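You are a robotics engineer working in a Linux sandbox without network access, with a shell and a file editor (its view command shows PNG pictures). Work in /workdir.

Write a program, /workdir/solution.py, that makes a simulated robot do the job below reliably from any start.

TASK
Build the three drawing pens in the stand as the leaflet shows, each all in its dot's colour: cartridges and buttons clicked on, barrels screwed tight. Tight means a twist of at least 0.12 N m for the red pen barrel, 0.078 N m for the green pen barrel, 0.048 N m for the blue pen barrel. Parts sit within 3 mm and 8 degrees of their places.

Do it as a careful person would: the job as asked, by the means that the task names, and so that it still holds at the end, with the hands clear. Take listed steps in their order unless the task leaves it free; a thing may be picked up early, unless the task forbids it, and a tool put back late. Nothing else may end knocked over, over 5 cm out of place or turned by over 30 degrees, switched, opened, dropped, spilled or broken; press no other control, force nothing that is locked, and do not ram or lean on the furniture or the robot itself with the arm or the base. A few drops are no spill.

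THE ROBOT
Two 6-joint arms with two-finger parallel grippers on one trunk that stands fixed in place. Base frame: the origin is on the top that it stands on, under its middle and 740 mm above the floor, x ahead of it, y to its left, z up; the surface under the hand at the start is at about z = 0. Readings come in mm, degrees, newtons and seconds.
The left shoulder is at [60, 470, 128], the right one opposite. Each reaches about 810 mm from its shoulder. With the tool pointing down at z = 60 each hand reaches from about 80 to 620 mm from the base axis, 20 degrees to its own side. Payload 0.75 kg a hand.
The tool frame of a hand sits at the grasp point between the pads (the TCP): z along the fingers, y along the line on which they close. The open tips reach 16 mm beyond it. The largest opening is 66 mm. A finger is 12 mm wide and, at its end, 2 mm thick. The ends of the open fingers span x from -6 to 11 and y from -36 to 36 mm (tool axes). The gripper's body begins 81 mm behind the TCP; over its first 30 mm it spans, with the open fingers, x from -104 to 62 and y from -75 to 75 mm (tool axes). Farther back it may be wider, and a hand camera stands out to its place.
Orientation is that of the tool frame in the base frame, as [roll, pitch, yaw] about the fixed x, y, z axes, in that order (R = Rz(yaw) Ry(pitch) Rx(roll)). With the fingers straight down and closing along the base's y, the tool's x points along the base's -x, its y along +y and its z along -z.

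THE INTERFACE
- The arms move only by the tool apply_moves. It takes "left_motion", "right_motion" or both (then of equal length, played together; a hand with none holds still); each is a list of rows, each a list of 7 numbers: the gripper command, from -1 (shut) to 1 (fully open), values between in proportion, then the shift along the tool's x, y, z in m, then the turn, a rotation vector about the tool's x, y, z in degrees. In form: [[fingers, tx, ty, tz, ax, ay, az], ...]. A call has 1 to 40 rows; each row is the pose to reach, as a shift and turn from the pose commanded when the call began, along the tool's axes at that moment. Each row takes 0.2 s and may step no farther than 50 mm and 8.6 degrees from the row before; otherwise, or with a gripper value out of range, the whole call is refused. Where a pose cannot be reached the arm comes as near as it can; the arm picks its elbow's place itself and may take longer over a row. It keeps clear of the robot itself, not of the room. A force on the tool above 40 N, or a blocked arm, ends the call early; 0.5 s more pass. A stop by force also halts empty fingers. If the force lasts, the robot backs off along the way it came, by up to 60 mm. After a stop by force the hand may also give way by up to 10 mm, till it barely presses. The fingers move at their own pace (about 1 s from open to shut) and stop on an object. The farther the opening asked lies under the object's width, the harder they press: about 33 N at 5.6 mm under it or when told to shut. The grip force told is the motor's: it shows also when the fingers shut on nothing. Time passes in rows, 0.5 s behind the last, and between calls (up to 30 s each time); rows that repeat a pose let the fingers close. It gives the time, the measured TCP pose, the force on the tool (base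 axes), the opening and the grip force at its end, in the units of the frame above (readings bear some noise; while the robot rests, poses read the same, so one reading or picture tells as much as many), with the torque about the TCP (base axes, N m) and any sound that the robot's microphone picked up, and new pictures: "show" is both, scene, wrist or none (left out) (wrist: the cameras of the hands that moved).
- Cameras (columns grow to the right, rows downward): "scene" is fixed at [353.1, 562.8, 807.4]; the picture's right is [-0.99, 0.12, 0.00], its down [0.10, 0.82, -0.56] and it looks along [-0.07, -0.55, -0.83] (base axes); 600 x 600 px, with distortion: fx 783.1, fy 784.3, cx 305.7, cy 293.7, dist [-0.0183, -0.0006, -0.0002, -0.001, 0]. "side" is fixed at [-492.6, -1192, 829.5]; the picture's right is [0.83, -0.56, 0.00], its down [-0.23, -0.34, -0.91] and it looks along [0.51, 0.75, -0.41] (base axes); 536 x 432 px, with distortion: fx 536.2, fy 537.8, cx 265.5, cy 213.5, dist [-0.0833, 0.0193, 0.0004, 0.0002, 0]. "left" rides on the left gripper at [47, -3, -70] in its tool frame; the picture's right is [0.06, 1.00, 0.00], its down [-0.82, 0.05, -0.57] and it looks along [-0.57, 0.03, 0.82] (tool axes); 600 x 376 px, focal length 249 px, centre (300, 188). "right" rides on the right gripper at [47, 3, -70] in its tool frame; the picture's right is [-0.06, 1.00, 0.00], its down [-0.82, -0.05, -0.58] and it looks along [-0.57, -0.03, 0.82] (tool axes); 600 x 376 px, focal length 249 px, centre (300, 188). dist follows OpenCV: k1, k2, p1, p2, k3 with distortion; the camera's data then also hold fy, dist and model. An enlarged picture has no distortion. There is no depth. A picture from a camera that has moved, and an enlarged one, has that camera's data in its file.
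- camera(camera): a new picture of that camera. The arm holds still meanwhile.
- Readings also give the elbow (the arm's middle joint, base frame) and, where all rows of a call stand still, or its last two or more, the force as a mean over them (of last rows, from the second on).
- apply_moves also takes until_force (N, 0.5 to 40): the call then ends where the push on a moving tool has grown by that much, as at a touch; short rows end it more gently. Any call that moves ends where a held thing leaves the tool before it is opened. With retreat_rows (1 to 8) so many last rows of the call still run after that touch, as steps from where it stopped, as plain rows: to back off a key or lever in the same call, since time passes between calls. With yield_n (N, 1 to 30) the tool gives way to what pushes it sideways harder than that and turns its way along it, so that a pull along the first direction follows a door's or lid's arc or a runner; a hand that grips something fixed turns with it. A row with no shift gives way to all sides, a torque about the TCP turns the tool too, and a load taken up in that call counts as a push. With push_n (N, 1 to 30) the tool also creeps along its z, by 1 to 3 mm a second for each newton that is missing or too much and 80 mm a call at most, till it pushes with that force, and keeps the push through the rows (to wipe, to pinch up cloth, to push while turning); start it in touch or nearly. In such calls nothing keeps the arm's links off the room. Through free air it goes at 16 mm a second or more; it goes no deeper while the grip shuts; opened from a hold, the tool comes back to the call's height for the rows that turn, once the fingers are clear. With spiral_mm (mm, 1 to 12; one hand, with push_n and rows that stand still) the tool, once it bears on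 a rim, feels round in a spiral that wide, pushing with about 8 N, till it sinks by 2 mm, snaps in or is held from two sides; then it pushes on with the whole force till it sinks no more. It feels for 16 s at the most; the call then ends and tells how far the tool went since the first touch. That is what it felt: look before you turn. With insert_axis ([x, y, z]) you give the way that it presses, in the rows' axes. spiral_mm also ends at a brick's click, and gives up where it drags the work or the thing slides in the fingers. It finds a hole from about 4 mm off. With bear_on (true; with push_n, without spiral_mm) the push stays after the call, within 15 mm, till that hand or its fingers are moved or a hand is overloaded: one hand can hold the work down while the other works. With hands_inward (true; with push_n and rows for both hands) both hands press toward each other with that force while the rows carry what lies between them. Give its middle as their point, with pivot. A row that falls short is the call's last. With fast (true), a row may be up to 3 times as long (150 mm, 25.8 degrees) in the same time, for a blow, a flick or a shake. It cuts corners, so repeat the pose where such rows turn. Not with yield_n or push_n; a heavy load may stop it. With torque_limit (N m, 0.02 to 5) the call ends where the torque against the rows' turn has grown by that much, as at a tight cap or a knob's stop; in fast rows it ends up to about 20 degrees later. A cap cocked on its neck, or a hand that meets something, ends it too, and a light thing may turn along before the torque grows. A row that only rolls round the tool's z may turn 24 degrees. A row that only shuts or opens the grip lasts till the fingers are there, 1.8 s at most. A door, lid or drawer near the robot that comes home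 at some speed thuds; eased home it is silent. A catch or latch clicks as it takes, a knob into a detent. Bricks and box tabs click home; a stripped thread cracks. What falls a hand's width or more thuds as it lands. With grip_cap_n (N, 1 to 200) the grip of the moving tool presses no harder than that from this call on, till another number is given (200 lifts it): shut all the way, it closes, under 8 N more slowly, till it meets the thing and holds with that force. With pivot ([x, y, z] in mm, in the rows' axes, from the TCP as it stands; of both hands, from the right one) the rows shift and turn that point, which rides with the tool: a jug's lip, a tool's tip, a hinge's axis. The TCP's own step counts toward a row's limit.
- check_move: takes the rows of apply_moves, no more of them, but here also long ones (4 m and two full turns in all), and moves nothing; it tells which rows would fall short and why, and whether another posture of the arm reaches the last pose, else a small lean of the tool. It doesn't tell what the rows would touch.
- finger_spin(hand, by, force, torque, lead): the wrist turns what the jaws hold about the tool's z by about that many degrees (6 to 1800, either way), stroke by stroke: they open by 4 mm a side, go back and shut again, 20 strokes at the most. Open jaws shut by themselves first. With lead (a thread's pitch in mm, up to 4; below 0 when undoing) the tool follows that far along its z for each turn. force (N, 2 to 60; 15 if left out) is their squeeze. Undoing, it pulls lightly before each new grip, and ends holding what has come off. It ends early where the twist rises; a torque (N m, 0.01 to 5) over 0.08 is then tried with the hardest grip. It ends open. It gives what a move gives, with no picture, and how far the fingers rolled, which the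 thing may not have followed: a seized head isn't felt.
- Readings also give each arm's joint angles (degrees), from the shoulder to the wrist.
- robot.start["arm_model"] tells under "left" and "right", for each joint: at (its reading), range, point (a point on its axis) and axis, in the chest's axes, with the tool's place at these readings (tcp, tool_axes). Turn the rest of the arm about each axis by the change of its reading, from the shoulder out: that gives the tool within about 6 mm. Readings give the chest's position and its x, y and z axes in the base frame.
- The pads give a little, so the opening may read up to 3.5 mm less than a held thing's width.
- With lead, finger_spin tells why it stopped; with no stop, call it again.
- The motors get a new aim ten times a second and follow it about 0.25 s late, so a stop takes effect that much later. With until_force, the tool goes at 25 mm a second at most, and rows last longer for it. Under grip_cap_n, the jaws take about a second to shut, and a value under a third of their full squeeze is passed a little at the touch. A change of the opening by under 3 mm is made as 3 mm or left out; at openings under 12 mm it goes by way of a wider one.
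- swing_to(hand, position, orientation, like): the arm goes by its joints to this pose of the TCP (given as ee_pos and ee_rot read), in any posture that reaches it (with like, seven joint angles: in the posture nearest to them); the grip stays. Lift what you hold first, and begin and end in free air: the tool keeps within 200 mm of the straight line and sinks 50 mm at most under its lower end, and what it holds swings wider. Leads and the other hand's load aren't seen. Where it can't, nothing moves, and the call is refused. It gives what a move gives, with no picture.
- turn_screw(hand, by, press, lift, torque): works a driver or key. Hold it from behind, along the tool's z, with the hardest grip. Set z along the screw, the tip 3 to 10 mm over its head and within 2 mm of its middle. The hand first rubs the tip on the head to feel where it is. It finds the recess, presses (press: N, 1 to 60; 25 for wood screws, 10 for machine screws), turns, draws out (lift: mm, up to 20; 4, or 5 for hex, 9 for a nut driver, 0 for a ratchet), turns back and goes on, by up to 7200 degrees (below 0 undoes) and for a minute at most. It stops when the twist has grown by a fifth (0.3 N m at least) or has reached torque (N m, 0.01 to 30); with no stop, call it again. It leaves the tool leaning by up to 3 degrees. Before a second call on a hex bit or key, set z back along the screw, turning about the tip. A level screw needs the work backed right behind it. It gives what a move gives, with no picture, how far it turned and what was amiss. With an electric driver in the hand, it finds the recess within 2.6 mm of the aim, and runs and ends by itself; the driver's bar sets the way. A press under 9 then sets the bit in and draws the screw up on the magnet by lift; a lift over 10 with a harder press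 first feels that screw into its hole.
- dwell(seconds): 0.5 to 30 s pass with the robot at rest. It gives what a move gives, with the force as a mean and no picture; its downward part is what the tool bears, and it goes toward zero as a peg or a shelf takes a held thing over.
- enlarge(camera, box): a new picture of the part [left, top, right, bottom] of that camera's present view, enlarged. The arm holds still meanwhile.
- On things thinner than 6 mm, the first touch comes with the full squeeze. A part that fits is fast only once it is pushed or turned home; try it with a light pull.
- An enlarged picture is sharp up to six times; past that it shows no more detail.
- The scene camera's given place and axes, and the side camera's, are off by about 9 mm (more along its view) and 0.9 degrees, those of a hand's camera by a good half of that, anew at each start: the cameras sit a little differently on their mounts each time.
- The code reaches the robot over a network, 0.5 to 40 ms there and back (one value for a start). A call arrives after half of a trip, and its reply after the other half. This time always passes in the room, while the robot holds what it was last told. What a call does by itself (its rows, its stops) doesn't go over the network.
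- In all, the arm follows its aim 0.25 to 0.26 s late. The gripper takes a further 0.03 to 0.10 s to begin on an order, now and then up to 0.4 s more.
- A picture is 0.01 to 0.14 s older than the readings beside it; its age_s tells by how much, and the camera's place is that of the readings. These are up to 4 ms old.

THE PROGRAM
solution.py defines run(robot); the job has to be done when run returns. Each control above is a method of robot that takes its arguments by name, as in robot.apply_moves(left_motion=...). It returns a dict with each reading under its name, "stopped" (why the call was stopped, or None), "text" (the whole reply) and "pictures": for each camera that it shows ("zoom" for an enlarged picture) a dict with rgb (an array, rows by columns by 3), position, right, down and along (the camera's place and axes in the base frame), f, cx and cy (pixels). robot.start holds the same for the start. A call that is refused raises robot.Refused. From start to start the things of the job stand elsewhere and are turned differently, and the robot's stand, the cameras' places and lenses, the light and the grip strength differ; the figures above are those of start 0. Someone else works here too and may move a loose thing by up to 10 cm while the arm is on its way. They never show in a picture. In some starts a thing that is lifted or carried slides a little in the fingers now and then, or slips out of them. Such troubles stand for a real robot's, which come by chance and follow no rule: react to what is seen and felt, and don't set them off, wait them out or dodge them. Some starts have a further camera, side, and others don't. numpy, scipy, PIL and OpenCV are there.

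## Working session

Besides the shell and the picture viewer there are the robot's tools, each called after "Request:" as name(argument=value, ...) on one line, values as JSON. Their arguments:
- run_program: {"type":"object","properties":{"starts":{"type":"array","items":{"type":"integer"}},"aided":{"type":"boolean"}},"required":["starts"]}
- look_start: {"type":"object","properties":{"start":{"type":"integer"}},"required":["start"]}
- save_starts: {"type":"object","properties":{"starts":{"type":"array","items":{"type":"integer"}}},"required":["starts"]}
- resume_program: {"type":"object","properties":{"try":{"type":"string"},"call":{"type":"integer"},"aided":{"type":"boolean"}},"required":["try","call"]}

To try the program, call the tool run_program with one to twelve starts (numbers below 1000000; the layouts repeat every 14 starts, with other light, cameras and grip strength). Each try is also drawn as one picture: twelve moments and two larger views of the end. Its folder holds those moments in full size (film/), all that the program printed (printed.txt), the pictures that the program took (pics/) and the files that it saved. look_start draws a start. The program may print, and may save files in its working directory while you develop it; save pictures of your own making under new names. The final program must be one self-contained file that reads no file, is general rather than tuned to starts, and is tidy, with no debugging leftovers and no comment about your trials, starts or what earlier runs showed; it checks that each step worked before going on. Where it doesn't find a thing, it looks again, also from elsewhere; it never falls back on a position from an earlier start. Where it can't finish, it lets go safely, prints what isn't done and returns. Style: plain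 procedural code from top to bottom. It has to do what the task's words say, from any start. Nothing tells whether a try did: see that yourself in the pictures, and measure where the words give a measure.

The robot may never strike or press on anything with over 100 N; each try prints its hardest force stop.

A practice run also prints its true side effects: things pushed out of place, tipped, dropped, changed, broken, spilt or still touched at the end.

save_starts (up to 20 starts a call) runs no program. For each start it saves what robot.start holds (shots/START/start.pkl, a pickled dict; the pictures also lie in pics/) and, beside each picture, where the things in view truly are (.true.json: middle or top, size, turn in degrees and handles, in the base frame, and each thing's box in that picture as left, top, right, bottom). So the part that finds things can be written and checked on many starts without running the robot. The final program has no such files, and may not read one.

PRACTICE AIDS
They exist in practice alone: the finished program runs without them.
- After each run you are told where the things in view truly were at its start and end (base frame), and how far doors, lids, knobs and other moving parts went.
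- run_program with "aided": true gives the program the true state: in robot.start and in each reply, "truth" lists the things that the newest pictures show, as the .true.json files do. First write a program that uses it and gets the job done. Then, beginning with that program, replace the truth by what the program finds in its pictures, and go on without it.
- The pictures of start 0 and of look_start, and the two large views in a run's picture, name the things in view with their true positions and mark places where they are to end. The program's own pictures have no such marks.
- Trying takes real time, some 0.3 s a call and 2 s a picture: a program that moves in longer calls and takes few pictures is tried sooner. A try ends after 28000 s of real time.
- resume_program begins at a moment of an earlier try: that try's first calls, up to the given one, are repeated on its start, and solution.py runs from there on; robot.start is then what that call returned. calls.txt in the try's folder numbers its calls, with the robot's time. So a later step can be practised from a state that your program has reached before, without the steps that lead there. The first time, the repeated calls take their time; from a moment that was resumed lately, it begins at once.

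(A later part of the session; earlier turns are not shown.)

```bash
cd /workdir && cat src/a_base.py
```

```text
"""Builds three drawing pens in their stand: nib units, cartridges, barrels, end buttons.

Lengths are in mm and angles in degrees. Poses are 4 x 4 matrices in the stand's frame, whose origin
lies on the table under the stand's middle, with the row of sockets along y. A part's own z runs
from its lower end to its upper end as it is built in.
"""
import itertools
from types import SimpleNamespace as Record

import cv2
import numpy as np
from numpy.linalg import inv, norm
from scipy.optimize import least_squares
from scipy.spatial.transform import Rotation

COLOURS = ("red", "green", "blue")
TIGHT = {"red": 0.12, "green": 0.078, "blue": 0.048}  # N m

# The stand and the board that it is set into.
STAND_TOP, BOARD_TOP, BOARD_BACK = 48.0, 12.0, 155.0
ROWS, SOCKET_X, DOT_X = (60.0, 0.0, -60.0), 8.0, -18.0
RACK_HOLES = [(50, side * y, 16.0) for side in (1, -1) for y in (170, 225, 280)]
FIXTURES = (  # middle x, middle y, half depth, half width, top
    (0, 0, 40, 95, STAND_TOP),
    (50, 225, 15, 75, 30.0), (-50, 225, 15, 75, 38.0), (50, -225, 15, 75, 34.0),
    *((x, y, 12, 12, 20.0) for x in (-35, 35) for y in (-90, 90)),
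    *((-50, y, 4, 4, 16.0) for y in (-170, -225, -280)),
    (0, 0, BOARD_BACK, 340, BOARD_TOP),
    (0, 0, 2000, 2000, 0.0))

# The arms.
JOINT_LOW = np.array([-100, -60, 21, -150, 13, -166])
JOINT_HIGH = np.array([100, 66, 165, 150, 121, 166])
STIFFNESS = np.array([57, 290, 300, 57, 125, 10.4])  # N m for each radian that a joint trails its aim
PARK = np.array([0.0, -15, 95, 0, 95, 0])
FULL_OPENING = 66.0
FINGER_TIP = np.array([8.4, 0.0, 16.0])
PAD_X = 3.2

job = Record()


class Setback(Exception):
    """A step did not work out; it may be tried again."""


# ---------------------------------------------------------------- poses

def frame(shift=(0, 0, 0), turn=(0, 0, 0)):
    pose = np.eye(4)
    pose[:3, :3] = cv2.Rodrigues(np.radians(np.asarray(turn, float)))[0]
    pose[:3, 3] = shift
    return pose


def nudge(six):
    return frame(six[:3], six[3:])


def six_of(pose):
    return np.r_[pose[:3, 3], Rotation.from_matrix(pose[:3, :3]).as_rotvec(degrees=True)]


def spin(angle):
    return frame(turn=(0, 0, angle))


def pitch(angle):
    return frame(turn=(0, angle, 0))


def raised(pose, height):
    return frame((0, 0, height)) @ pose


def carry(pose, points):
    return np.asarray(points, float) @ pose[:3, :3].T + pose[:3, 3]


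def unit(vectors):
    return vectors / (norm(vectors, axis=-1, keepdims=True) + 1e-12)


def angle_between(a, b):
    return np.degrees(np.arccos(np.clip(unit(a) @ unit(b), -1, 1)))


def bearing(vector):
    return np.degrees(np.arctan2(vector[1], vector[0]))


# ---------------------------------------------------------------- kinematics

def make_arm(side):
    """The arm's measures from the robot's own model, with the left arm's joints unmirrored."""
    start = job.robot.start
    model = start["arm_model"][side]
    points = np.array(model["point"])
    upper = points[3] - points[1]
    forward = np.cross(model["axis"][1], (0, 0, 1))
    mirror = np.sign(model["axis"][0][2])
    arm = Record(side=side, shoulder=points[1] + start["chest position"], upper=norm(upper),
                 fore=norm(points[5] - points[3]), hand=norm(model["tcp"] - points[5]),
                 bend=np.degrees(np.arctan2(upper @ forward, upper[2])) - model["at"][1],
                 sign=np.array([mirror, 1, 1, mirror, 1, mirror]),
                 errors=np.zeros(18), base=np.eye(4), sightings=[], tips=None, mishaps=[],
                 grip=FULL_OPENING, held=None)
    read_arm(arm, start)
    arm.aim = arm.q.copy()
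    arm.given_mount = inv(motor_pose(arm, arm.q)) @ given_pose(start["pictures"][side])
    arm.mount = arm.given_mount
    return arm


def given_pose(picture):
    pose = frame(picture["position"])
    axes = np.c_[picture["right"], picture["down"], picture["along"]]
    pose[:3, :3] = Rotation.from_matrix(axes).as_matrix()
    return pose


def links(arm, q):
    """Elbow, wrist and tool pose in the robot's base frame."""
    swing = frame(arm.shoulder, (0, 0, q[0]))
    lean, slope = np.radians(q[1] + arm.bend), np.radians(q[1] + q[2])
    elbow = arm.upper * np.array([np.sin(lean), 0, np.cos(lean)])
    wrist = elbow + arm.fore * np.array([np.sin(slope), 0, np.cos(slope)])
    tool = swing @ frame(wrist, (0, q[1] + q[2], 0)) @ spin(q[3]) @ pitch(q[4])
    return carry(swing, elbow), carry(swing, wrist), tool @ frame((0, 0, arm.hand), (0, 0, q[5]))


def motor_pose(arm, q):
    return links(arm, q)[2]


def motor_joints(arm, pose):
    wrist = pose[:3, 3] - arm.hand * pose[:3, 2] - arm.shoulder
    span = norm(wrist)
    cosine = (span ** 2 - arm.upper ** 2 - arm.fore ** 2) / (2 * arm.upper * arm.fore)
    fold = np.arccos(np.clip(cosine, -1, 1))
    lean = np.arctan2(norm(wrist[:2]), wrist[2]) - np.arctan2(arm.fore * np.sin(fold),
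                                                              arm.upper + arm.fore * np.cos(fold))
    q = [bearing(wrist), np.degrees(lean) - arm.bend, np.degrees(fold) + arm.bend]
    rest = (spin(q[0]) @ pitch(q[1] + q[2]))[:3, :3].T @ pose[:3, :3]
    return np.array(q + [bearing(rest[:2, 2]), np.degrees(np.arccos(np.clip(rest[2, 2], -1, 1))),
                         bearing((-rest[2, 0], rest[2, 1]))])


def tool_pose(arm, q=None):
    """Where the tool truly is at these joint readings."""
    return arm.base @ motor_pose(arm, (arm.q if q is None else q) + arm.errors[:6])


def load_pose(arm):
    return tool_pose(arm) @ arm.held[1]


def rates(arm, point):
    """How far a point that rides with the tool moves for a degree of each joint."""
    here = carry(tool_pose(arm), point)
    return np.array([carry(tool_pose(arm, arm.q + 0.01 * step), point) - here for step in np.eye(6)]).T / 0.01


def is_off(arm, goal, shift, turn):
    off = six_of(inv(tool_pose(arm)) @ goal)
    return norm(off[:3]) > shift or norm(off[3:]) > turn


def allowed(arm, q, margin=0.0):
    """Whether the joints are within their ranges and the hand keeps clear of the arm's own foot."""
    if not np.all((q > JOINT_LOW + margin) & (q < JOINT_HIGH - margin)):
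        return False
    hand = carry(motor_pose(arm, q), BODY_BALLS[:, :3])
    apart = norm(hand[:, :2] - arm.shoulder[:2], axis=1) + np.maximum(hand[:, 2] - 150, 0)
    return (apart - BODY_BALLS[:, 3]).min() > 120 + 3 * margin


def joints_for(arm, pose, margin=0.0):
    """The joint readings that truly bring the tool to the pose, or None if it is out of reach."""
    q = motor_joints(arm, inv(arm.base) @ pose) - arm.errors[:6]
    return q if allowed(arm, q, margin) else None


def read_arm(arm, reply):
    pose = frame(reply[arm.side + "_ee_pos"])
    pose[:3, :3] = Rotation.from_euler("xyz", reply[arm.side + "_ee_rot"], degrees=True).as_matrix()
    q = np.delete(reply[arm.side + "_joint angles"], 2) * arm.sign
    finer = motor_joints(arm, pose)
    arm.q = finer if np.abs(finer - q).max() < 1.0 else q
    arm.opening = reply[arm.side + "_opening"]
    arm.twist = reply[arm.side + "_moment"][2]


def take_readings(reply):
    """Reads both arms. A snap, in whichever move it is heard, tells that the held part has clicked on."""
    snapped = any("snap" in line or "click" in line for line in reply["text"].splitlines() if "heard" in line)
    for arm in job.arms:
        read_arm(arm, reply)
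        if snapped and arm.held is not None and arm.held[0].shape.clicks:
            arm.held[0].seated = True


def other_arm(arm):
    return job.arms[1] if arm is job.arms[0] else job.arms[0]


# ---------------------------------------------------------------- clearance

def hand_balls():
    """Balls (x, y, z, radius) that cover one shut finger, and those that cover the rest of the hand."""
    finger = []
    for z, radius in ((15.2, 1.2), (12, 2), (8, 2.5), (3, 3), (-3, 3.8), (-11, 5), (-20, 6.5), (-32, 8.5), (-46, 11)):
        edge = 5.2 + 0.39 * (16 - z) - radius
        finger += [(PAD_X + x, radius, z, radius) for x in np.linspace(-edge, edge, 4)]
    finger += [(PAD_X + x, 12, -63, 12) for x in (-11, 11)]
    body = [(x, y, -87, 13) for x in (-26, -7, 13) for y in np.linspace(-63, 63, 9)]
    body += [(35, 0, -85, 8), (50, 0, -82, 12), (-50, 0, -117, 16), (-14, 0, -115, 34)]
    body += [(x, y, z, 20) for x, z in ((-88, -104), (-76, -116)) for y in (-10, 10)]
    body += [(0, 0, z, 40) for z in (-145, -175, -205)]
    return np.array(finger, float), np.array(body, float)


FINGER_BALLS, BODY_BALLS = hand_balls()


def arm_balls(arm, q, opening, load=None):
    """Balls over the fingers, the hand, the forearm and the load (a part and its pose in the tool)."""
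    elbow, wrist, tool = links(arm, q + arm.errors[:6])
    finger = FINGER_BALLS + (0, opening / 2, 0, 0)
    balls = [finger, finger * (1, -1, 1, 1), BODY_BALLS]
    if load is not None:
        shape, in_tool = load[0].shape, load[1]
        heights = np.linspace(shape.low + 3, shape.high - 3, 8)
        balls.append(np.c_[carry(in_tool, np.outer(heights, (0, 0, 1))), np.full(8, shape.radius)])
    balls = np.vstack(balls)
    forearm = carry(arm.base, np.linspace(elbow, wrist, 7)[:-1])
    return np.vstack([np.c_[carry(arm.base @ tool, balls[:, :3]), balls[:, 3]], np.c_[forearm, np.full(6, 36)]])


def leaflet_box():
    return frame((BOARD_BACK + 3, 0, 0), (0, 26, 0)) @ frame((50, 0, 155)), (50, 265, 155)


def boxes_round(shape, pose):
    return [(pose @ frame((0, 0, (low + high) / 2)), (radius, radius, (high - low) / 2))
            for low, high, radius in shape.bounds]


def stack(boxes):
    return np.array([inv(pose) for pose, _ in boxes]), np.array([half for _, half in boxes], float)


def obstacles(without=(), above=-1.0):
    """Boxes round the fixtures, the leaflet, the robot's trunk and every part that is not held."""
    boxes = [(frame((x, y, top - 100)), (dx, dy, 100)) for x, y, dx, dy, top in FIXTURES if top > above]
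    boxes += [leaflet_box(), (inv(job.stand) @ frame((-60, 0, 400)), (100, 40, 400))]
    for part in job.parts.values():
        if part.pose is not None and not any(part is other for other in without):
            boxes += boxes_round(part.shape, part.pose)
    return stack(boxes)


def gaps(balls, boxes):
    """Each ball's distance from the nearest box."""
    into, half = boxes
    local = balls[:, :3] @ into[:, :3, :3].transpose(0, 2, 1) + into[:, None, :3, 3]
    outside = np.maximum(np.abs(local) - half[:, None], 0)
    return np.sqrt((outside ** 2).sum(2).min(0)) - balls[:, 3]


def gap_between(balls, others):
    balls, others = balls[::2], others[::2]
    apart = norm(balls[:, None, :3] - others[None, :, :3], axis=2)
    return (apart - balls[:, 3:] - others[:, 3]).min()


def floor_at(point):
    return max(top for x, y, dx, dy, top in FIXTURES if abs(point[0] - x) <= dx and abs(point[1] - y) <= dy)


# ---------------------------------------------------------------- motion

def slack(q):
    """How far each joint's aim has to lead before friction lets the joint follow."""
    return np.array([0.08, np.clip(0.58 + 0.01 * q[1], 0.5, 1.1), 0.5, 0.2, 0.3, 0.2])


def row(arm, step):
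    return [2 * arm.grip / FULL_OPENING - 1, *(step[:3] / 1000).tolist(), *step[3:].tolist()]


def send(arm, aims, rest=0, **options):
    """Plays joint aims as rows of the tool, and keeps track of the aim that was last given."""
    aims = list(aims) + [aims[-1]] * rest
    reply = None
    for first in range(0, len(aims), 40):
        chunk = aims[first:first + 40]
        origin = inv(motor_pose(arm, arm.aim))
        steps = [six_of(origin @ motor_pose(arm, aim)) for aim in chunk]
        reply = job.robot.apply_moves(**{arm.side + "_motion": [row(arm, step) for step in steps]}, **options)
        take_readings(reply)
        arm.aim = arm.q.copy() if reply["stopped"] else chunk[-1].copy()
        if reply["stopped"]:
            break
    return reply


def check_hold(arm):
    if arm.held is not None and arm.opening < arm.held[0].shape.radius:
        raise Setback(f"the {arm.held[0].name} left the fingers")


def in_steps(arm, start, goal, stride, turn=7.0):
    """Joint values from start to goal, so close that the tool steps no farther than stride."""
    samples = [motor_pose(arm, q) for q in np.linspace(start, goal, 7)]
    steps = np.array([six_of(inv(a) @ b) for a, b in zip(samples, samples[1:])])
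    count = 6 * max(norm(steps[:, :3], axis=1).max() / stride, norm(steps[:, 3:], axis=1).max() / turn,
                    np.abs(goal - start).max() / 60)
    return list(np.linspace(start, goal, int(count) + 2)[1:])


def follow(arm, path, stride=35.0, rest=0, touching=False, **options):
    """Takes the joints through the path, each aim leading by the joint's slack."""
    aims, here, aim = [], arm.q, arm.aim
    for q in path:
        lead = np.where(np.abs(q - here) > 0.04, np.sign(q - here) * slack(q), aim - here)
        taken_up = here + lead
        if norm(six_of(inv(motor_pose(arm, aim)) @ motor_pose(arm, taken_up))[:3]) > 45 - stride:
            aims += in_steps(arm, aim, taken_up, 35)
        aims += in_steps(arm, taken_up, q + lead, stride, 6.0)
        here, aim = q, q + lead
    reply = send(arm, aims, rest, **options)
    if not touching:
        arm.aim = arm.q + np.clip(arm.aim - arm.q, -1.2 * slack(arm.q) - 0.1, 1.2 * slack(arm.q) + 0.1)
    check_hold(arm)
    if reply["stopped"] and not touching:
        raise Setback(f"the {arm.side} arm was stopped: {reply['stopped']}")
    return reply


def line_to(arm, goal, start=None, spacing=12.0):
    """Joint values along a straight line of the tool, or None where it is out of reach."""
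    start = tool_pose(arm) if start is None else start
    whole = six_of(inv(start) @ goal)
    count = int(max(norm(whole[:3]) / spacing, norm(whole[3:]) / 5)) + 1
    path = [joints_for(arm, start @ nudge(whole * (i + 1) / count), -3.0) for i in range(count)]
    return None if any(q is None for q in path) else path


def slide(arm, goal, stride=12.0, **options):
    path = line_to(arm, goal)
    if path is None:
        raise Setback(f"the {arm.side} arm cannot follow a straight line there")
    return follow(arm, path, stride, **options)


def settle(arm, goal, point=(0, 0, 10), within=0.9, height=1.0, tries=7):
    """Corrects the tool's pose until a point that rides with it is where the goal puts it, ever less strictly."""
    for leeway in 1 + 0.15 * np.arange(tries):
        now = tool_pose(arm)
        miss = (carry(goal, point) - carry(now, point)) / leeway
        if norm(miss[:2]) < within and abs(miss[2]) < height and norm(six_of(inv(now) @ goal)[3:]) < leeway:
            return True
        slide(arm, goal)
    return False


def bows():
    """Offsets of the joints by which a way may bulge: arches first, then ever wider swerves."""
    arches = np.outer((0, 5, 10, 16, 24, 34), (0, -1, 0, 0, 0, 0))
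    swerves = np.random.default_rng(0).normal(size=(900, 6)) * (18, 16, 18, 40, 25, 50)
    swerves[:, 1] = -np.abs(swerves[:, 1])
    return np.vstack([arches, swerves * np.linspace(0.3, 1.3, len(swerves))[:, None]])


def free_way(arm, goal, margin):
    """Joint values that lead to the goal and keep the margin from all things, or None."""
    boxes, other = obstacles(), other_arm(arm)
    fellow = arm_balls(other, other.q, other.opening, other.held)

    def room(q):
        balls = arm_balls(arm, q, max(arm.grip, arm.opening), arm.held)
        return min(gaps(balls, boxes).min(), gap_between(balls, fellow) - 15)

    def reached(q):
        return allowed(arm, q, -3.0) or (np.abs(q - arm.q).max() < 25 and not allowed(arm, arm.q, -3.0))

    first, last = room(arm.q), room(goal)
    for bow in bows():
        extent = (np.abs(goal - arm.q) + 2 * np.abs(bow)) * (3, 3, 3, 1, 1, 0.6)
        shares = np.linspace(0, 1, int(extent.max() / 6) + 3)[1:, None]
        path = arm.q + (goal - arm.q) * np.sin(np.pi * shares / 2) ** 2 + bow * np.sin(np.pi * shares)
        needed = np.minimum(margin, np.minimum(first + 120 * shares, last + 120 * (1 - shares)) - 3).ravel()
        scattered = np.argsort(np.arange(1, len(path)) * 0.618 % 1)
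        if all(reached(path[i]) and room(path[i]) > needed[i] for i in scattered):
            return path
    return None


def travel(arm, goal, margin=20.0):
    """Goes to joint values through free air."""
    if goal is None:
        raise Setback(f"the {arm.side} arm does not reach there")
    path = free_way(arm, goal, margin)
    path = free_way(arm, goal, margin / 3) if path is None else path
    if path is None:
        raise Setback(f"the {arm.side} arm has no free way")
    follow(arm, path, 30.0)
    if np.abs(arm.q - goal).max() > 1.5:
        follow(arm, [goal])
    if np.abs(arm.q - goal).max() > 4:
        raise Setback(f"the {arm.side} arm fell short")


def set_grip(arm, opening):
    arm.grip = opening
    return send(arm, [arm.aim], rest=1)


def park(arm):
    if np.abs(arm.q - PARK).max() > 5:
        travel(arm, PARK)
```

```bash
cd /workdir && cat src/b_calib.py
```

```text
# ---------------------------------------------------------------- pictures

def make_view(picture, pose, hands=None, doubt=1.0):
    """A picture with its camera's pose, the doubt about that pose, and the hands that may be in its way."""
    return Record(rgb=picture["rgb"], f=picture["f"], centre=np.array([picture["cx"], picture["cy"]]),
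                  size=np.array(picture["rgb"].shape[1::-1]), pose=pose, doubt=doubt, hands=hands, layers={})


def project(view, points, pose=None):
    pose = view.pose if pose is None else pose
    local = (np.asarray(points, float) - pose[:3, 3]) @ pose[:3, :3]
    return view.centre + view.f * local[..., :2] / np.maximum(local[..., 2:], 5.0)


def on_level(view, pixels, height):
    """Where the rays through the pixels meet a level plane."""
    flat = (np.asarray(pixels, float) - view.centre) / view.f
    rays = np.concatenate([flat, np.ones_like(flat[..., :1])], -1) @ view.pose[:3, :3].T
    return view.pose[:3, 3] + rays * (height - view.pose[2, 3]) / np.minimum(rays[..., 2:], -0.02)


def in_picture(view, pixels, border=3):
    return np.all((pixels > border) & (pixels < view.size - border), axis=-1)


def in_field(camera, points):
    """Which of the points lie well within the picture of a hand's camera at that pose."""
    local = carry(inv(camera), points)
    return np.all(np.abs(local[:, :2]) < local[:, 2:] * (1.05, 0.62), axis=1)


def sample(image, pixels):
    pixels = np.asarray(pixels, np.float32) - 0.5
    return cv2.remap(image, pixels[..., 0], pixels[..., 1], cv2.INTER_LINEAR, borderMode=cv2.BORDER_REPLICATE)


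def layer(view, skin):
    """The picture with its shadows brightened, or one that is higher on a black, pale or coloured skin."""
    if not view.layers:
        view.layers["smooth"] = cv2.GaussianBlur(view.rgb.astype(np.float32), (0, 0), 0.8)
        view.layers["evened"] = 18 * np.sqrt(view.layers["smooth"] + 3)
    if skin not in view.layers:
        rgb = view.layers["smooth"]
        r, g, b = cv2.split(rgb)
        if skin == "black":
            view.layers[skin] = -0.2 * np.log(rgb.max(2) + 12)
        elif skin == "pale":
            view.layers[skin] = 0.25 * np.log(rgb.min(2) + 12)
        else:
            lead = {"red": np.minimum(r - g, r - 3 * g + 2 * b) - 9, "green": 1.2 * (g - np.maximum(r, b)),
                    "blue": 1.3 * (b - np.maximum(r, g))}[skin]
            view.layers[skin] = np.clip(lead / (r + g + b + 25), 0, 0.3)
    return view.layers[skin]


def blobs(view, colour):
    """The pixels of each patch of the colour, whatever its shade, the largest patch first."""
    count, labels, stats, _ = cv2.connectedComponentsWithStats((layer(view, colour) > 0.11).astype(np.uint8))
    patches = [np.argwhere(labels == i)[:, ::-1] + 0.5 for i in range(1, count) if stats[i, 4] >= 14]
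    return sorted(patches, key=len, reverse=True)


def edges_across(view, skin, pixels, normals, width, scale):
    """How far along each normal the sharp step onto the skin lies, and whether there is one within width.

    A glossy part mirrors what lies round it at its rim, so the skin may begin a little behind the step.
    """
    reach, lag = int(2 * width), int(max(scale, 3))
    offsets = np.arange(-reach - 3 * lag, reach + 3 * lag + 1) / 2
    lines = pixels[:, None] + offsets[:, None] * normals[:, None]
    aside = normals[:, None, ::-1] * (1, -1)
    rgb, on_skin = (sum(sample(layer(view, name), lines + k * aside) for k in (-1, 1)) / 2 for name in ("evened", skin))
    sharp = norm(np.roll(rgb, 2, 1) - np.roll(rgb, -2, 1), axis=2)
    peaks = (sharp >= np.roll(sharp, 1, 1)) & (sharp > np.roll(sharp, -1, 1)) & (sharp > 7)
    gain = sum(np.roll(on_skin, -k * lag, 1) for k in (1, 2, 3)) / 3 - np.roll(on_skin, lag, 1)
    gain = np.where(gain > 0.025, np.minimum(gain, 0.15), 0.02 * (sharp > 14) * (width < 1.6 * scale))
    merit = (peaks * gain * sharp / (sharp + 40))[:, 3 * lag:-3 * lag]
    return offsets[merit.argmax(1) + 3 * lag], merit.max(1) > 0


def steps_across(image, pixels, normals, width):
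    """The steepest rise of the image along each normal: how far off it is, and the values either side."""
    offsets = np.arange(-width - 1.5, width + 1.51, 0.25)
    lines = pixels[:, None] + offsets[:, None] * normals[:, None]
    aside = normals[:, None, ::-1] * (1, -1)
    profile = sum(sample(image, lines + k * aside) for k in (-1, 0, 1)) / 3
    rise = profile[:, 8:] - profile[:, :-8]
    peak = np.clip(rise.argmax(1), 2, rise.shape[1] - 3)
    rows = np.arange(len(peak))
    before, top, after = rise[rows, peak - 2], rise[rows, peak], rise[rows, peak + 2]
    found = offsets[peak + 4] + 0.5 * np.clip((before - after) / (2 * (before - 2 * top + after) - 1e-6), -1, 1)
    low, high = profile[rows, peak - 2], profile[rows, peak + 10]
    return found, low, np.where((top >= before) & (top >= after), high, low)


def box_planes(boxes):
    """Each box as six planes (normal, distance) that it lies behind."""
    into, half = boxes
    return np.concatenate([np.concatenate([side * into[:, :3, :3], (half - side * into[:, :3, 3])[..., None]], 2)
                           for side in (1, -1)], 1)


def hand_planes(tool, opening):
    """The two tapering fingers and the gripper's body, each as six planes."""
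    fingers = [[(0, -side, 0, -opening / 2), (0, side, 0.32, opening / 2 + 8.2), (1, 0, 0.39, 15.3),
                (-1, 0, 0.39, 8.9), (0, 0, 1, 16.8), (0, 0, -1, 62)] for side in (1, -1)]
    planes = np.vstack([fingers, box_planes(stack([(frame((-21, 0, -141)), (83, 75, 60))]))])
    normals = planes[..., :3] @ tool[:3, :3].T
    return np.concatenate([normals, planes[..., 3:] + normals @ tool[:3, 3:]], 2)


def blocked(eye, points, solids):
    """Which of the points are hidden from the eye by a solid that is not right beside it."""
    room = solids[..., 3] - solids[..., :3] @ eye
    rate = np.moveaxis(solids[..., :3] @ (points - eye).T, 2, 0) + 1e-9
    crossing = room / rate
    enter = np.maximum(np.where(rate < 0, crossing, 0).max(2), 40 / norm(points - eye, axis=1)[:, None])
    leave = np.where(rate > 0, crossing, np.inf).min(2)
    return (enter < np.minimum(leave, 0.996)).any(1)


def snap(*arms):
    """Pictures of the hands' cameras at rest."""
    reply = job.robot.apply_moves(**{arm.side + "_motion": [row(arm, np.zeros(6))] for arm in arms}, show="wrist")
    take_readings(reply)
    hands = np.vstack([hand_planes(tool_pose(arm), arm.opening) for arm in job.arms])
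    return [make_view(reply["pictures"][arm.side], tool_pose(arm) @ arm.mount, hands) for arm in arms]


def zoom(camera, view, points, border=8.0):
    """An enlarged picture round the points, from the camera that took the view."""
    pixels = project(view, points)
    shape = view.size / view.size[0]
    pad = border * view.f / norm(np.mean(points, axis=0) - view.pose[:3, 3])
    width = np.clip(((np.ptp(pixels, axis=0) + 2 * pad) / shape).max(), view.size[0] / 6, view.size[0] * 0.9)
    corner = np.clip((pixels.min(0) + pixels.max(0) - width * shape) / 2, 0, view.size - width * shape)
    box = [int(value) for value in (*corner, *(corner + width * shape))]
    picture = job.robot.enlarge(camera=camera, box=box)["pictures"]["zoom"]
    return make_view(picture, view.pose, view.hands, view.doubt)


# ---------------------------------------------------------------- the stand as a gauge

def stand_edges():
    """Points on the edges of the stand's top, dots and sockets, each with its way toward the white."""
    edges = []
    for y in ROWS:
        for angle in range(0, 360, 15):
            out = spin(angle)[:3, 0]
            edges.append((np.array([DOT_X, y, STAND_TOP]) + 7.95 * out, out))
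        for angle, aside in itertools.product(range(30, 390, 60), (-2.5, 0, 2.5)):
            edges.append((carry(frame((SOCKET_X, y, STAND_TOP), (0, 0, angle)), (7.75, aside, 0)), spin(angle)[:3, 0]))
    for side in (1, -1):
        edges += [((40 * side, y, STAND_TOP), (-side, 0, 0)) for y in range(-90, 91, 5)]
        edges += [((x, 95 * side, STAND_TOP), (0, -side, 0)) for x in range(-35, 36, 5)]
    return np.array(edges, float).transpose(1, 0, 2)


STAND_POINTS, STAND_WAYS = stand_edges()
DOTS = np.array([(DOT_X, y, STAND_TOP) for y in ROWS])


def fit_stand(view, guess, spread, widths):
    """The camera's pose from the stand's edges: the pose, its information matrix, and how many edges agree."""
    white = (view.rgb.min(2).astype(np.float32) / 255) ** 2.2
    along = np.cross(STAND_WAYS, (0, 0, 1))
    change = np.zeros(6)
    for width in widths:
        pose = guess @ nudge(change)
        pixels = project(view, STAND_POINTS, pose)
        normals = unit(project(view, STAND_POINTS + 0.1 * along, pose) - pixels)[:, ::-1] * (1, -1)
        normals *= np.sign(((project(view, STAND_POINTS + 0.1 * STAND_WAYS, pose) - pixels) * normals).sum(1))[:, None]
        found, low, high = steps_across(white, pixels, normals, width)
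        seen = in_picture(view, pixels) & (high - low > 0.16 * (high + low) + 0.004)
        if seen.sum() < 25:
            return guess, None, 0
        targets = (pixels + found[:, None] * normals)[seen]

        def misses(six):
            return ((project(view, STAND_POINTS[seen], guess @ nudge(six)) - targets) * normals[seen]).sum(1)

        change, information = robust_fit(misses, change, spread, max(0.35, width / 6))
    return guess @ nudge(change), information, int((np.abs(misses(change)) < 0.5).sum())


def robust_fit(misses, start, spread, scale):
    """Gauss-Newton that discounts outliers and holds the values near zero within their spread."""
    values = np.array(start, float)
    slopes = np.array([(misses(values + 0.01 * step) - misses(values)) / 0.01 for step in np.eye(len(values))]).T
    for _ in range(8):
        miss = misses(values)
        weights = 1 / (1 + (miss / scale) ** 2) ** 1.5 / (2 * scale) ** 2
        information = slopes.T @ (slopes * weights[:, None])
        values -= np.linalg.solve(information + np.diag(1 / spread ** 2),
                                  slopes.T @ (weights * miss) + values / spread ** 2)
    return values, information


def dot_rows(view):
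    """Rows of three patches, one of each colour, that are spaced and sized like the stand's dots."""
    patches = []
    for colour in COLOURS:
        spots = [on_level(view, blob, STAND_TOP) for blob in blobs(view, colour)]
        patches.append([(colour, spot.mean(0)) for spot in spots
                        if np.all(np.abs(spot[:, :2].std(0) - 4) < 2)])
    for trio in itertools.product(*patches):
        for a, b, c in itertools.permutations(trio):
            if abs(norm(a[1] - c[1]) - 120) < 22 and norm(b[1] - (a[1] + c[1]) / 2) < 7:
                yield (a[0], b[0], c[0]), np.array([a[1], b[1], c[1]])


def sight_stand(view, zoomed=1.0):
    """The camera's pose in the stand's frame from a picture whose own pose may be far off."""
    best = Record(count=0)
    for order, dots in dot_rows(view):
        stand = frame(dots[1], (0, 0, bearing(dots[0] - dots[2]) - 90)) @ frame(-DOTS[1])
        guess, pixels = inv(stand) @ view.pose, project(view, dots)
        spread = np.array([15, 15, 15, 3, 3, 3.0])
        guess = guess @ nudge(least_squares(
            lambda six: np.r_[(project(view, DOTS, guess @ nudge(six)) - pixels).ravel(), six / spread], np.zeros(6)).x)
        pose, information, count = fit_stand(view, guess, spread, np.array([8, 5, 3, 2, 2]) * zoomed)
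        if count > best.count:
            best = Record(count=count, pose=pose, information=information, order=order, stand=stand)
    return best if best.count >= 120 else None


def add_sighting(arm, pose, information):
    """Takes a measured pose of the hand's camera into the arm's calibration."""
    doubt = inv(information + np.eye(6) * 1e-3) + np.diag(np.array([0.25, 0.25, 0.25, 0.07, 0.07, 0.07]) ** 2)
    arm.sightings.append((arm.q.copy(), inv(pose), np.linalg.cholesky(inv(doubt)).T))
    del arm.sightings[7:-9]
    calibrate(arm)


def apply_errors(arm, errors):
    """Errors are the six joint offsets, the shift and turn of the arm's foot, and those of its camera."""
    arm.errors = errors
    arm.base = inv(job.stand) @ frame(arm.shoulder) @ nudge(errors[6:12]) @ frame(-arm.shoulder)
    arm.mount = arm.given_mount @ nudge(errors[12:])


def calibrate(arm):
    spread = np.array([1, 1, 1, 2.5, 2.5, 2.5, 14, 14, 4, 0.6, 0.6, 1.5, 6, 6, 6, 0.5, 0.5, 0.5])

    def misses(errors):
        apply_errors(arm, errors)
        parts = [weight @ six_of(seen @ tool_pose(arm, q) @ arm.mount) for q, seen, weight in arm.sightings]
        if arm.tips is not None:
            view, pixels, points = arm.tips
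            parts.append((project(view, points, arm.mount) - pixels).ravel() / 0.4)
        return np.concatenate(parts + [errors / spread])

    apply_errors(arm, least_squares(misses, arm.errors, loss="soft_l1", f_scale=2.0, x_scale=spread, max_nfev=8).x)


def find_finger_tips(arm, views):
    """The open fingers are what stays dark in all of the hand's pictures; their tips place the camera."""
    bright = np.max([view.rgb.mean(2) for view in views], axis=0).astype(np.float32)
    bright = cv2.resize(bright, None, fx=4, fy=4, interpolation=cv2.INTER_CUBIC)
    points = np.array([FINGER_TIP + (0, side * (arm.opening / 2 + 1.8) + 0.4 * arm.sign[0], 0) for side in (-1, 1)])
    pixels = []
    for expected in project(views[0], points, arm.mount):
        left, top = (4 * (expected - 28)).astype(int)
        window = bright[top:top + 224, left:left + 224]
        dark = window < (np.percentile(window, 8) + np.median(window[:40])) / 2
        labels = cv2.connectedComponents(dark.astype(np.uint8))[1]
        if not dark[-1].any():
            return
        finger = np.argwhere(labels == np.bincount(labels[-1][dark[-1]]).argmax())[:, ::-1]
        end = finger[finger[:, 1] < finger[:, 1].min() + 8]
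        pixels.append(((end[:, 0].min() + end[:, 0].max() + 1) / 2 + left, end[:, 1].mean() - 4 + top))
    arm.tips = views[0], np.array(pixels) / 4, points
    calibrate(arm)


def gauge(arm, view):
    """Places a picture of the hand's camera by the stand, where enough of that shows."""
    spread = np.array([1.5, 1.5, 1.5, 0.4, 0.4, 0.4])
    pose, information, count = fit_stand(view, view.pose, spread, (4, 2.5, 2))
    if count >= 70:
        add_sighting(arm, pose, information)
        view.pose, view.doubt = pose, 0.3


def look_at(arms, *targets):
    """For each set of points, an enlarged picture from each of the hands."""
    views = snap(*arms)
    for arm, view in zip(arms, views):
        gauge(arm, view)
    return [[zoom(arm.side, view, points, 12.0) for arm, view in zip(arms, views)] for points in targets]


# ---------------------------------------------------------------- places to look from

def viewpoints(arm, point, distance, margin=25.0):
    """Joint values from which the hand's camera sees the point past the fingers, with the way that it looks."""
    ray = arm.mount[:3, :3] @ unit(np.array([0, -0.36, 1]))
    ahead = frame(-arm.mount[:3, 3] - distance * ray)
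    out = bearing(point - carry(arm.base, arm.shoulder))
    boxes = obstacles()
    found = []
    for swing, tilt, roll in itertools.product((0, -35, 35, -70, 70), (-20, 0, 15, 30, 45, 60), range(-150, 151, 30)):
        pose = frame(point, (0, 0, out + swing)) @ pitch(180 - tilt) @ spin(roll) @ ahead
        q = joints_for(arm, pose, 4.0)
        if q is not None and abs(q[3]) < 100 and gaps(arm_balls(arm, q, arm.grip), boxes).min() > margin:
            found.append((q, pose[:3, :3] @ ray))
    return found


def effort(arm, q):
    return np.abs((q - arm.q) * (2, 2, 2, 1, 1, 1)).max() / 100


def find_stand():
    """Finds the stand in the fixed cameras, or else with the hands from high above the table."""
    def cameras():
        for name in set(job.robot.start["pictures"]) & {"scene"}:
            rows, columns = job.robot.start["pictures"][name]["rgb"].shape[:2]
            picture = job.robot.enlarge(camera=name, box=[2, 2, columns - 2, rows - 2])["pictures"]["zoom"]
            yield make_view(picture, given_pose(picture))
        for swing, arm in itertools.product((45, 25, 65), job.arms):
            follow(arm, [np.array([swing * arm.sign[0], -20, 85, 0, 105, 0])])
            yield snap(arm)[0]
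            follow(arm, [PARK])

    for view in cameras():
        sighting = sight_stand(view)
        if sighting is not None:
            job.stand, job.order = sighting.stand, sighting.order
            for arm in job.arms:
                apply_errors(arm, np.zeros(18))
            return
    raise Setback("the stand is not to be seen")


def learn_arm(arm):
    """Looks at the stand from very different postures to learn where the hand truly is."""
    views, visited = [], []
    for distance in (300, 230, 190, 230, 170, 260, 170, 200, 200, 200, 200):
        if len(arm.sightings) >= 7:
            break
        options = [q for q, way in viewpoints(arm, np.array([0, 0, STAND_TOP]), distance, 45.0)
                   if way[2] < -0.6 and tool_pose(arm, q)[2, 3] > 125]
        if not options:
            continue
        goal = max(options, key=lambda q: min([norm((q - seen) * (2, 1, 1, 1, 1, 0.45)) for seen in visited],
                                              default=0) - 12 * effort(arm, q))
        visited.append(goal)
        travel(arm, goal, 45.0)
        view = snap(arm)[0]
        views.append(view)
        sighting = sight_stand(view)
        if sighting is not None:
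            view.pose = sighting.pose
            add_sighting(arm, sighting.pose, sighting.information)
    if len(arm.sightings) < 4:
        raise Setback(f"the {arm.side} hand's camera does not make out the stand")
    find_finger_tips(arm, views)
```

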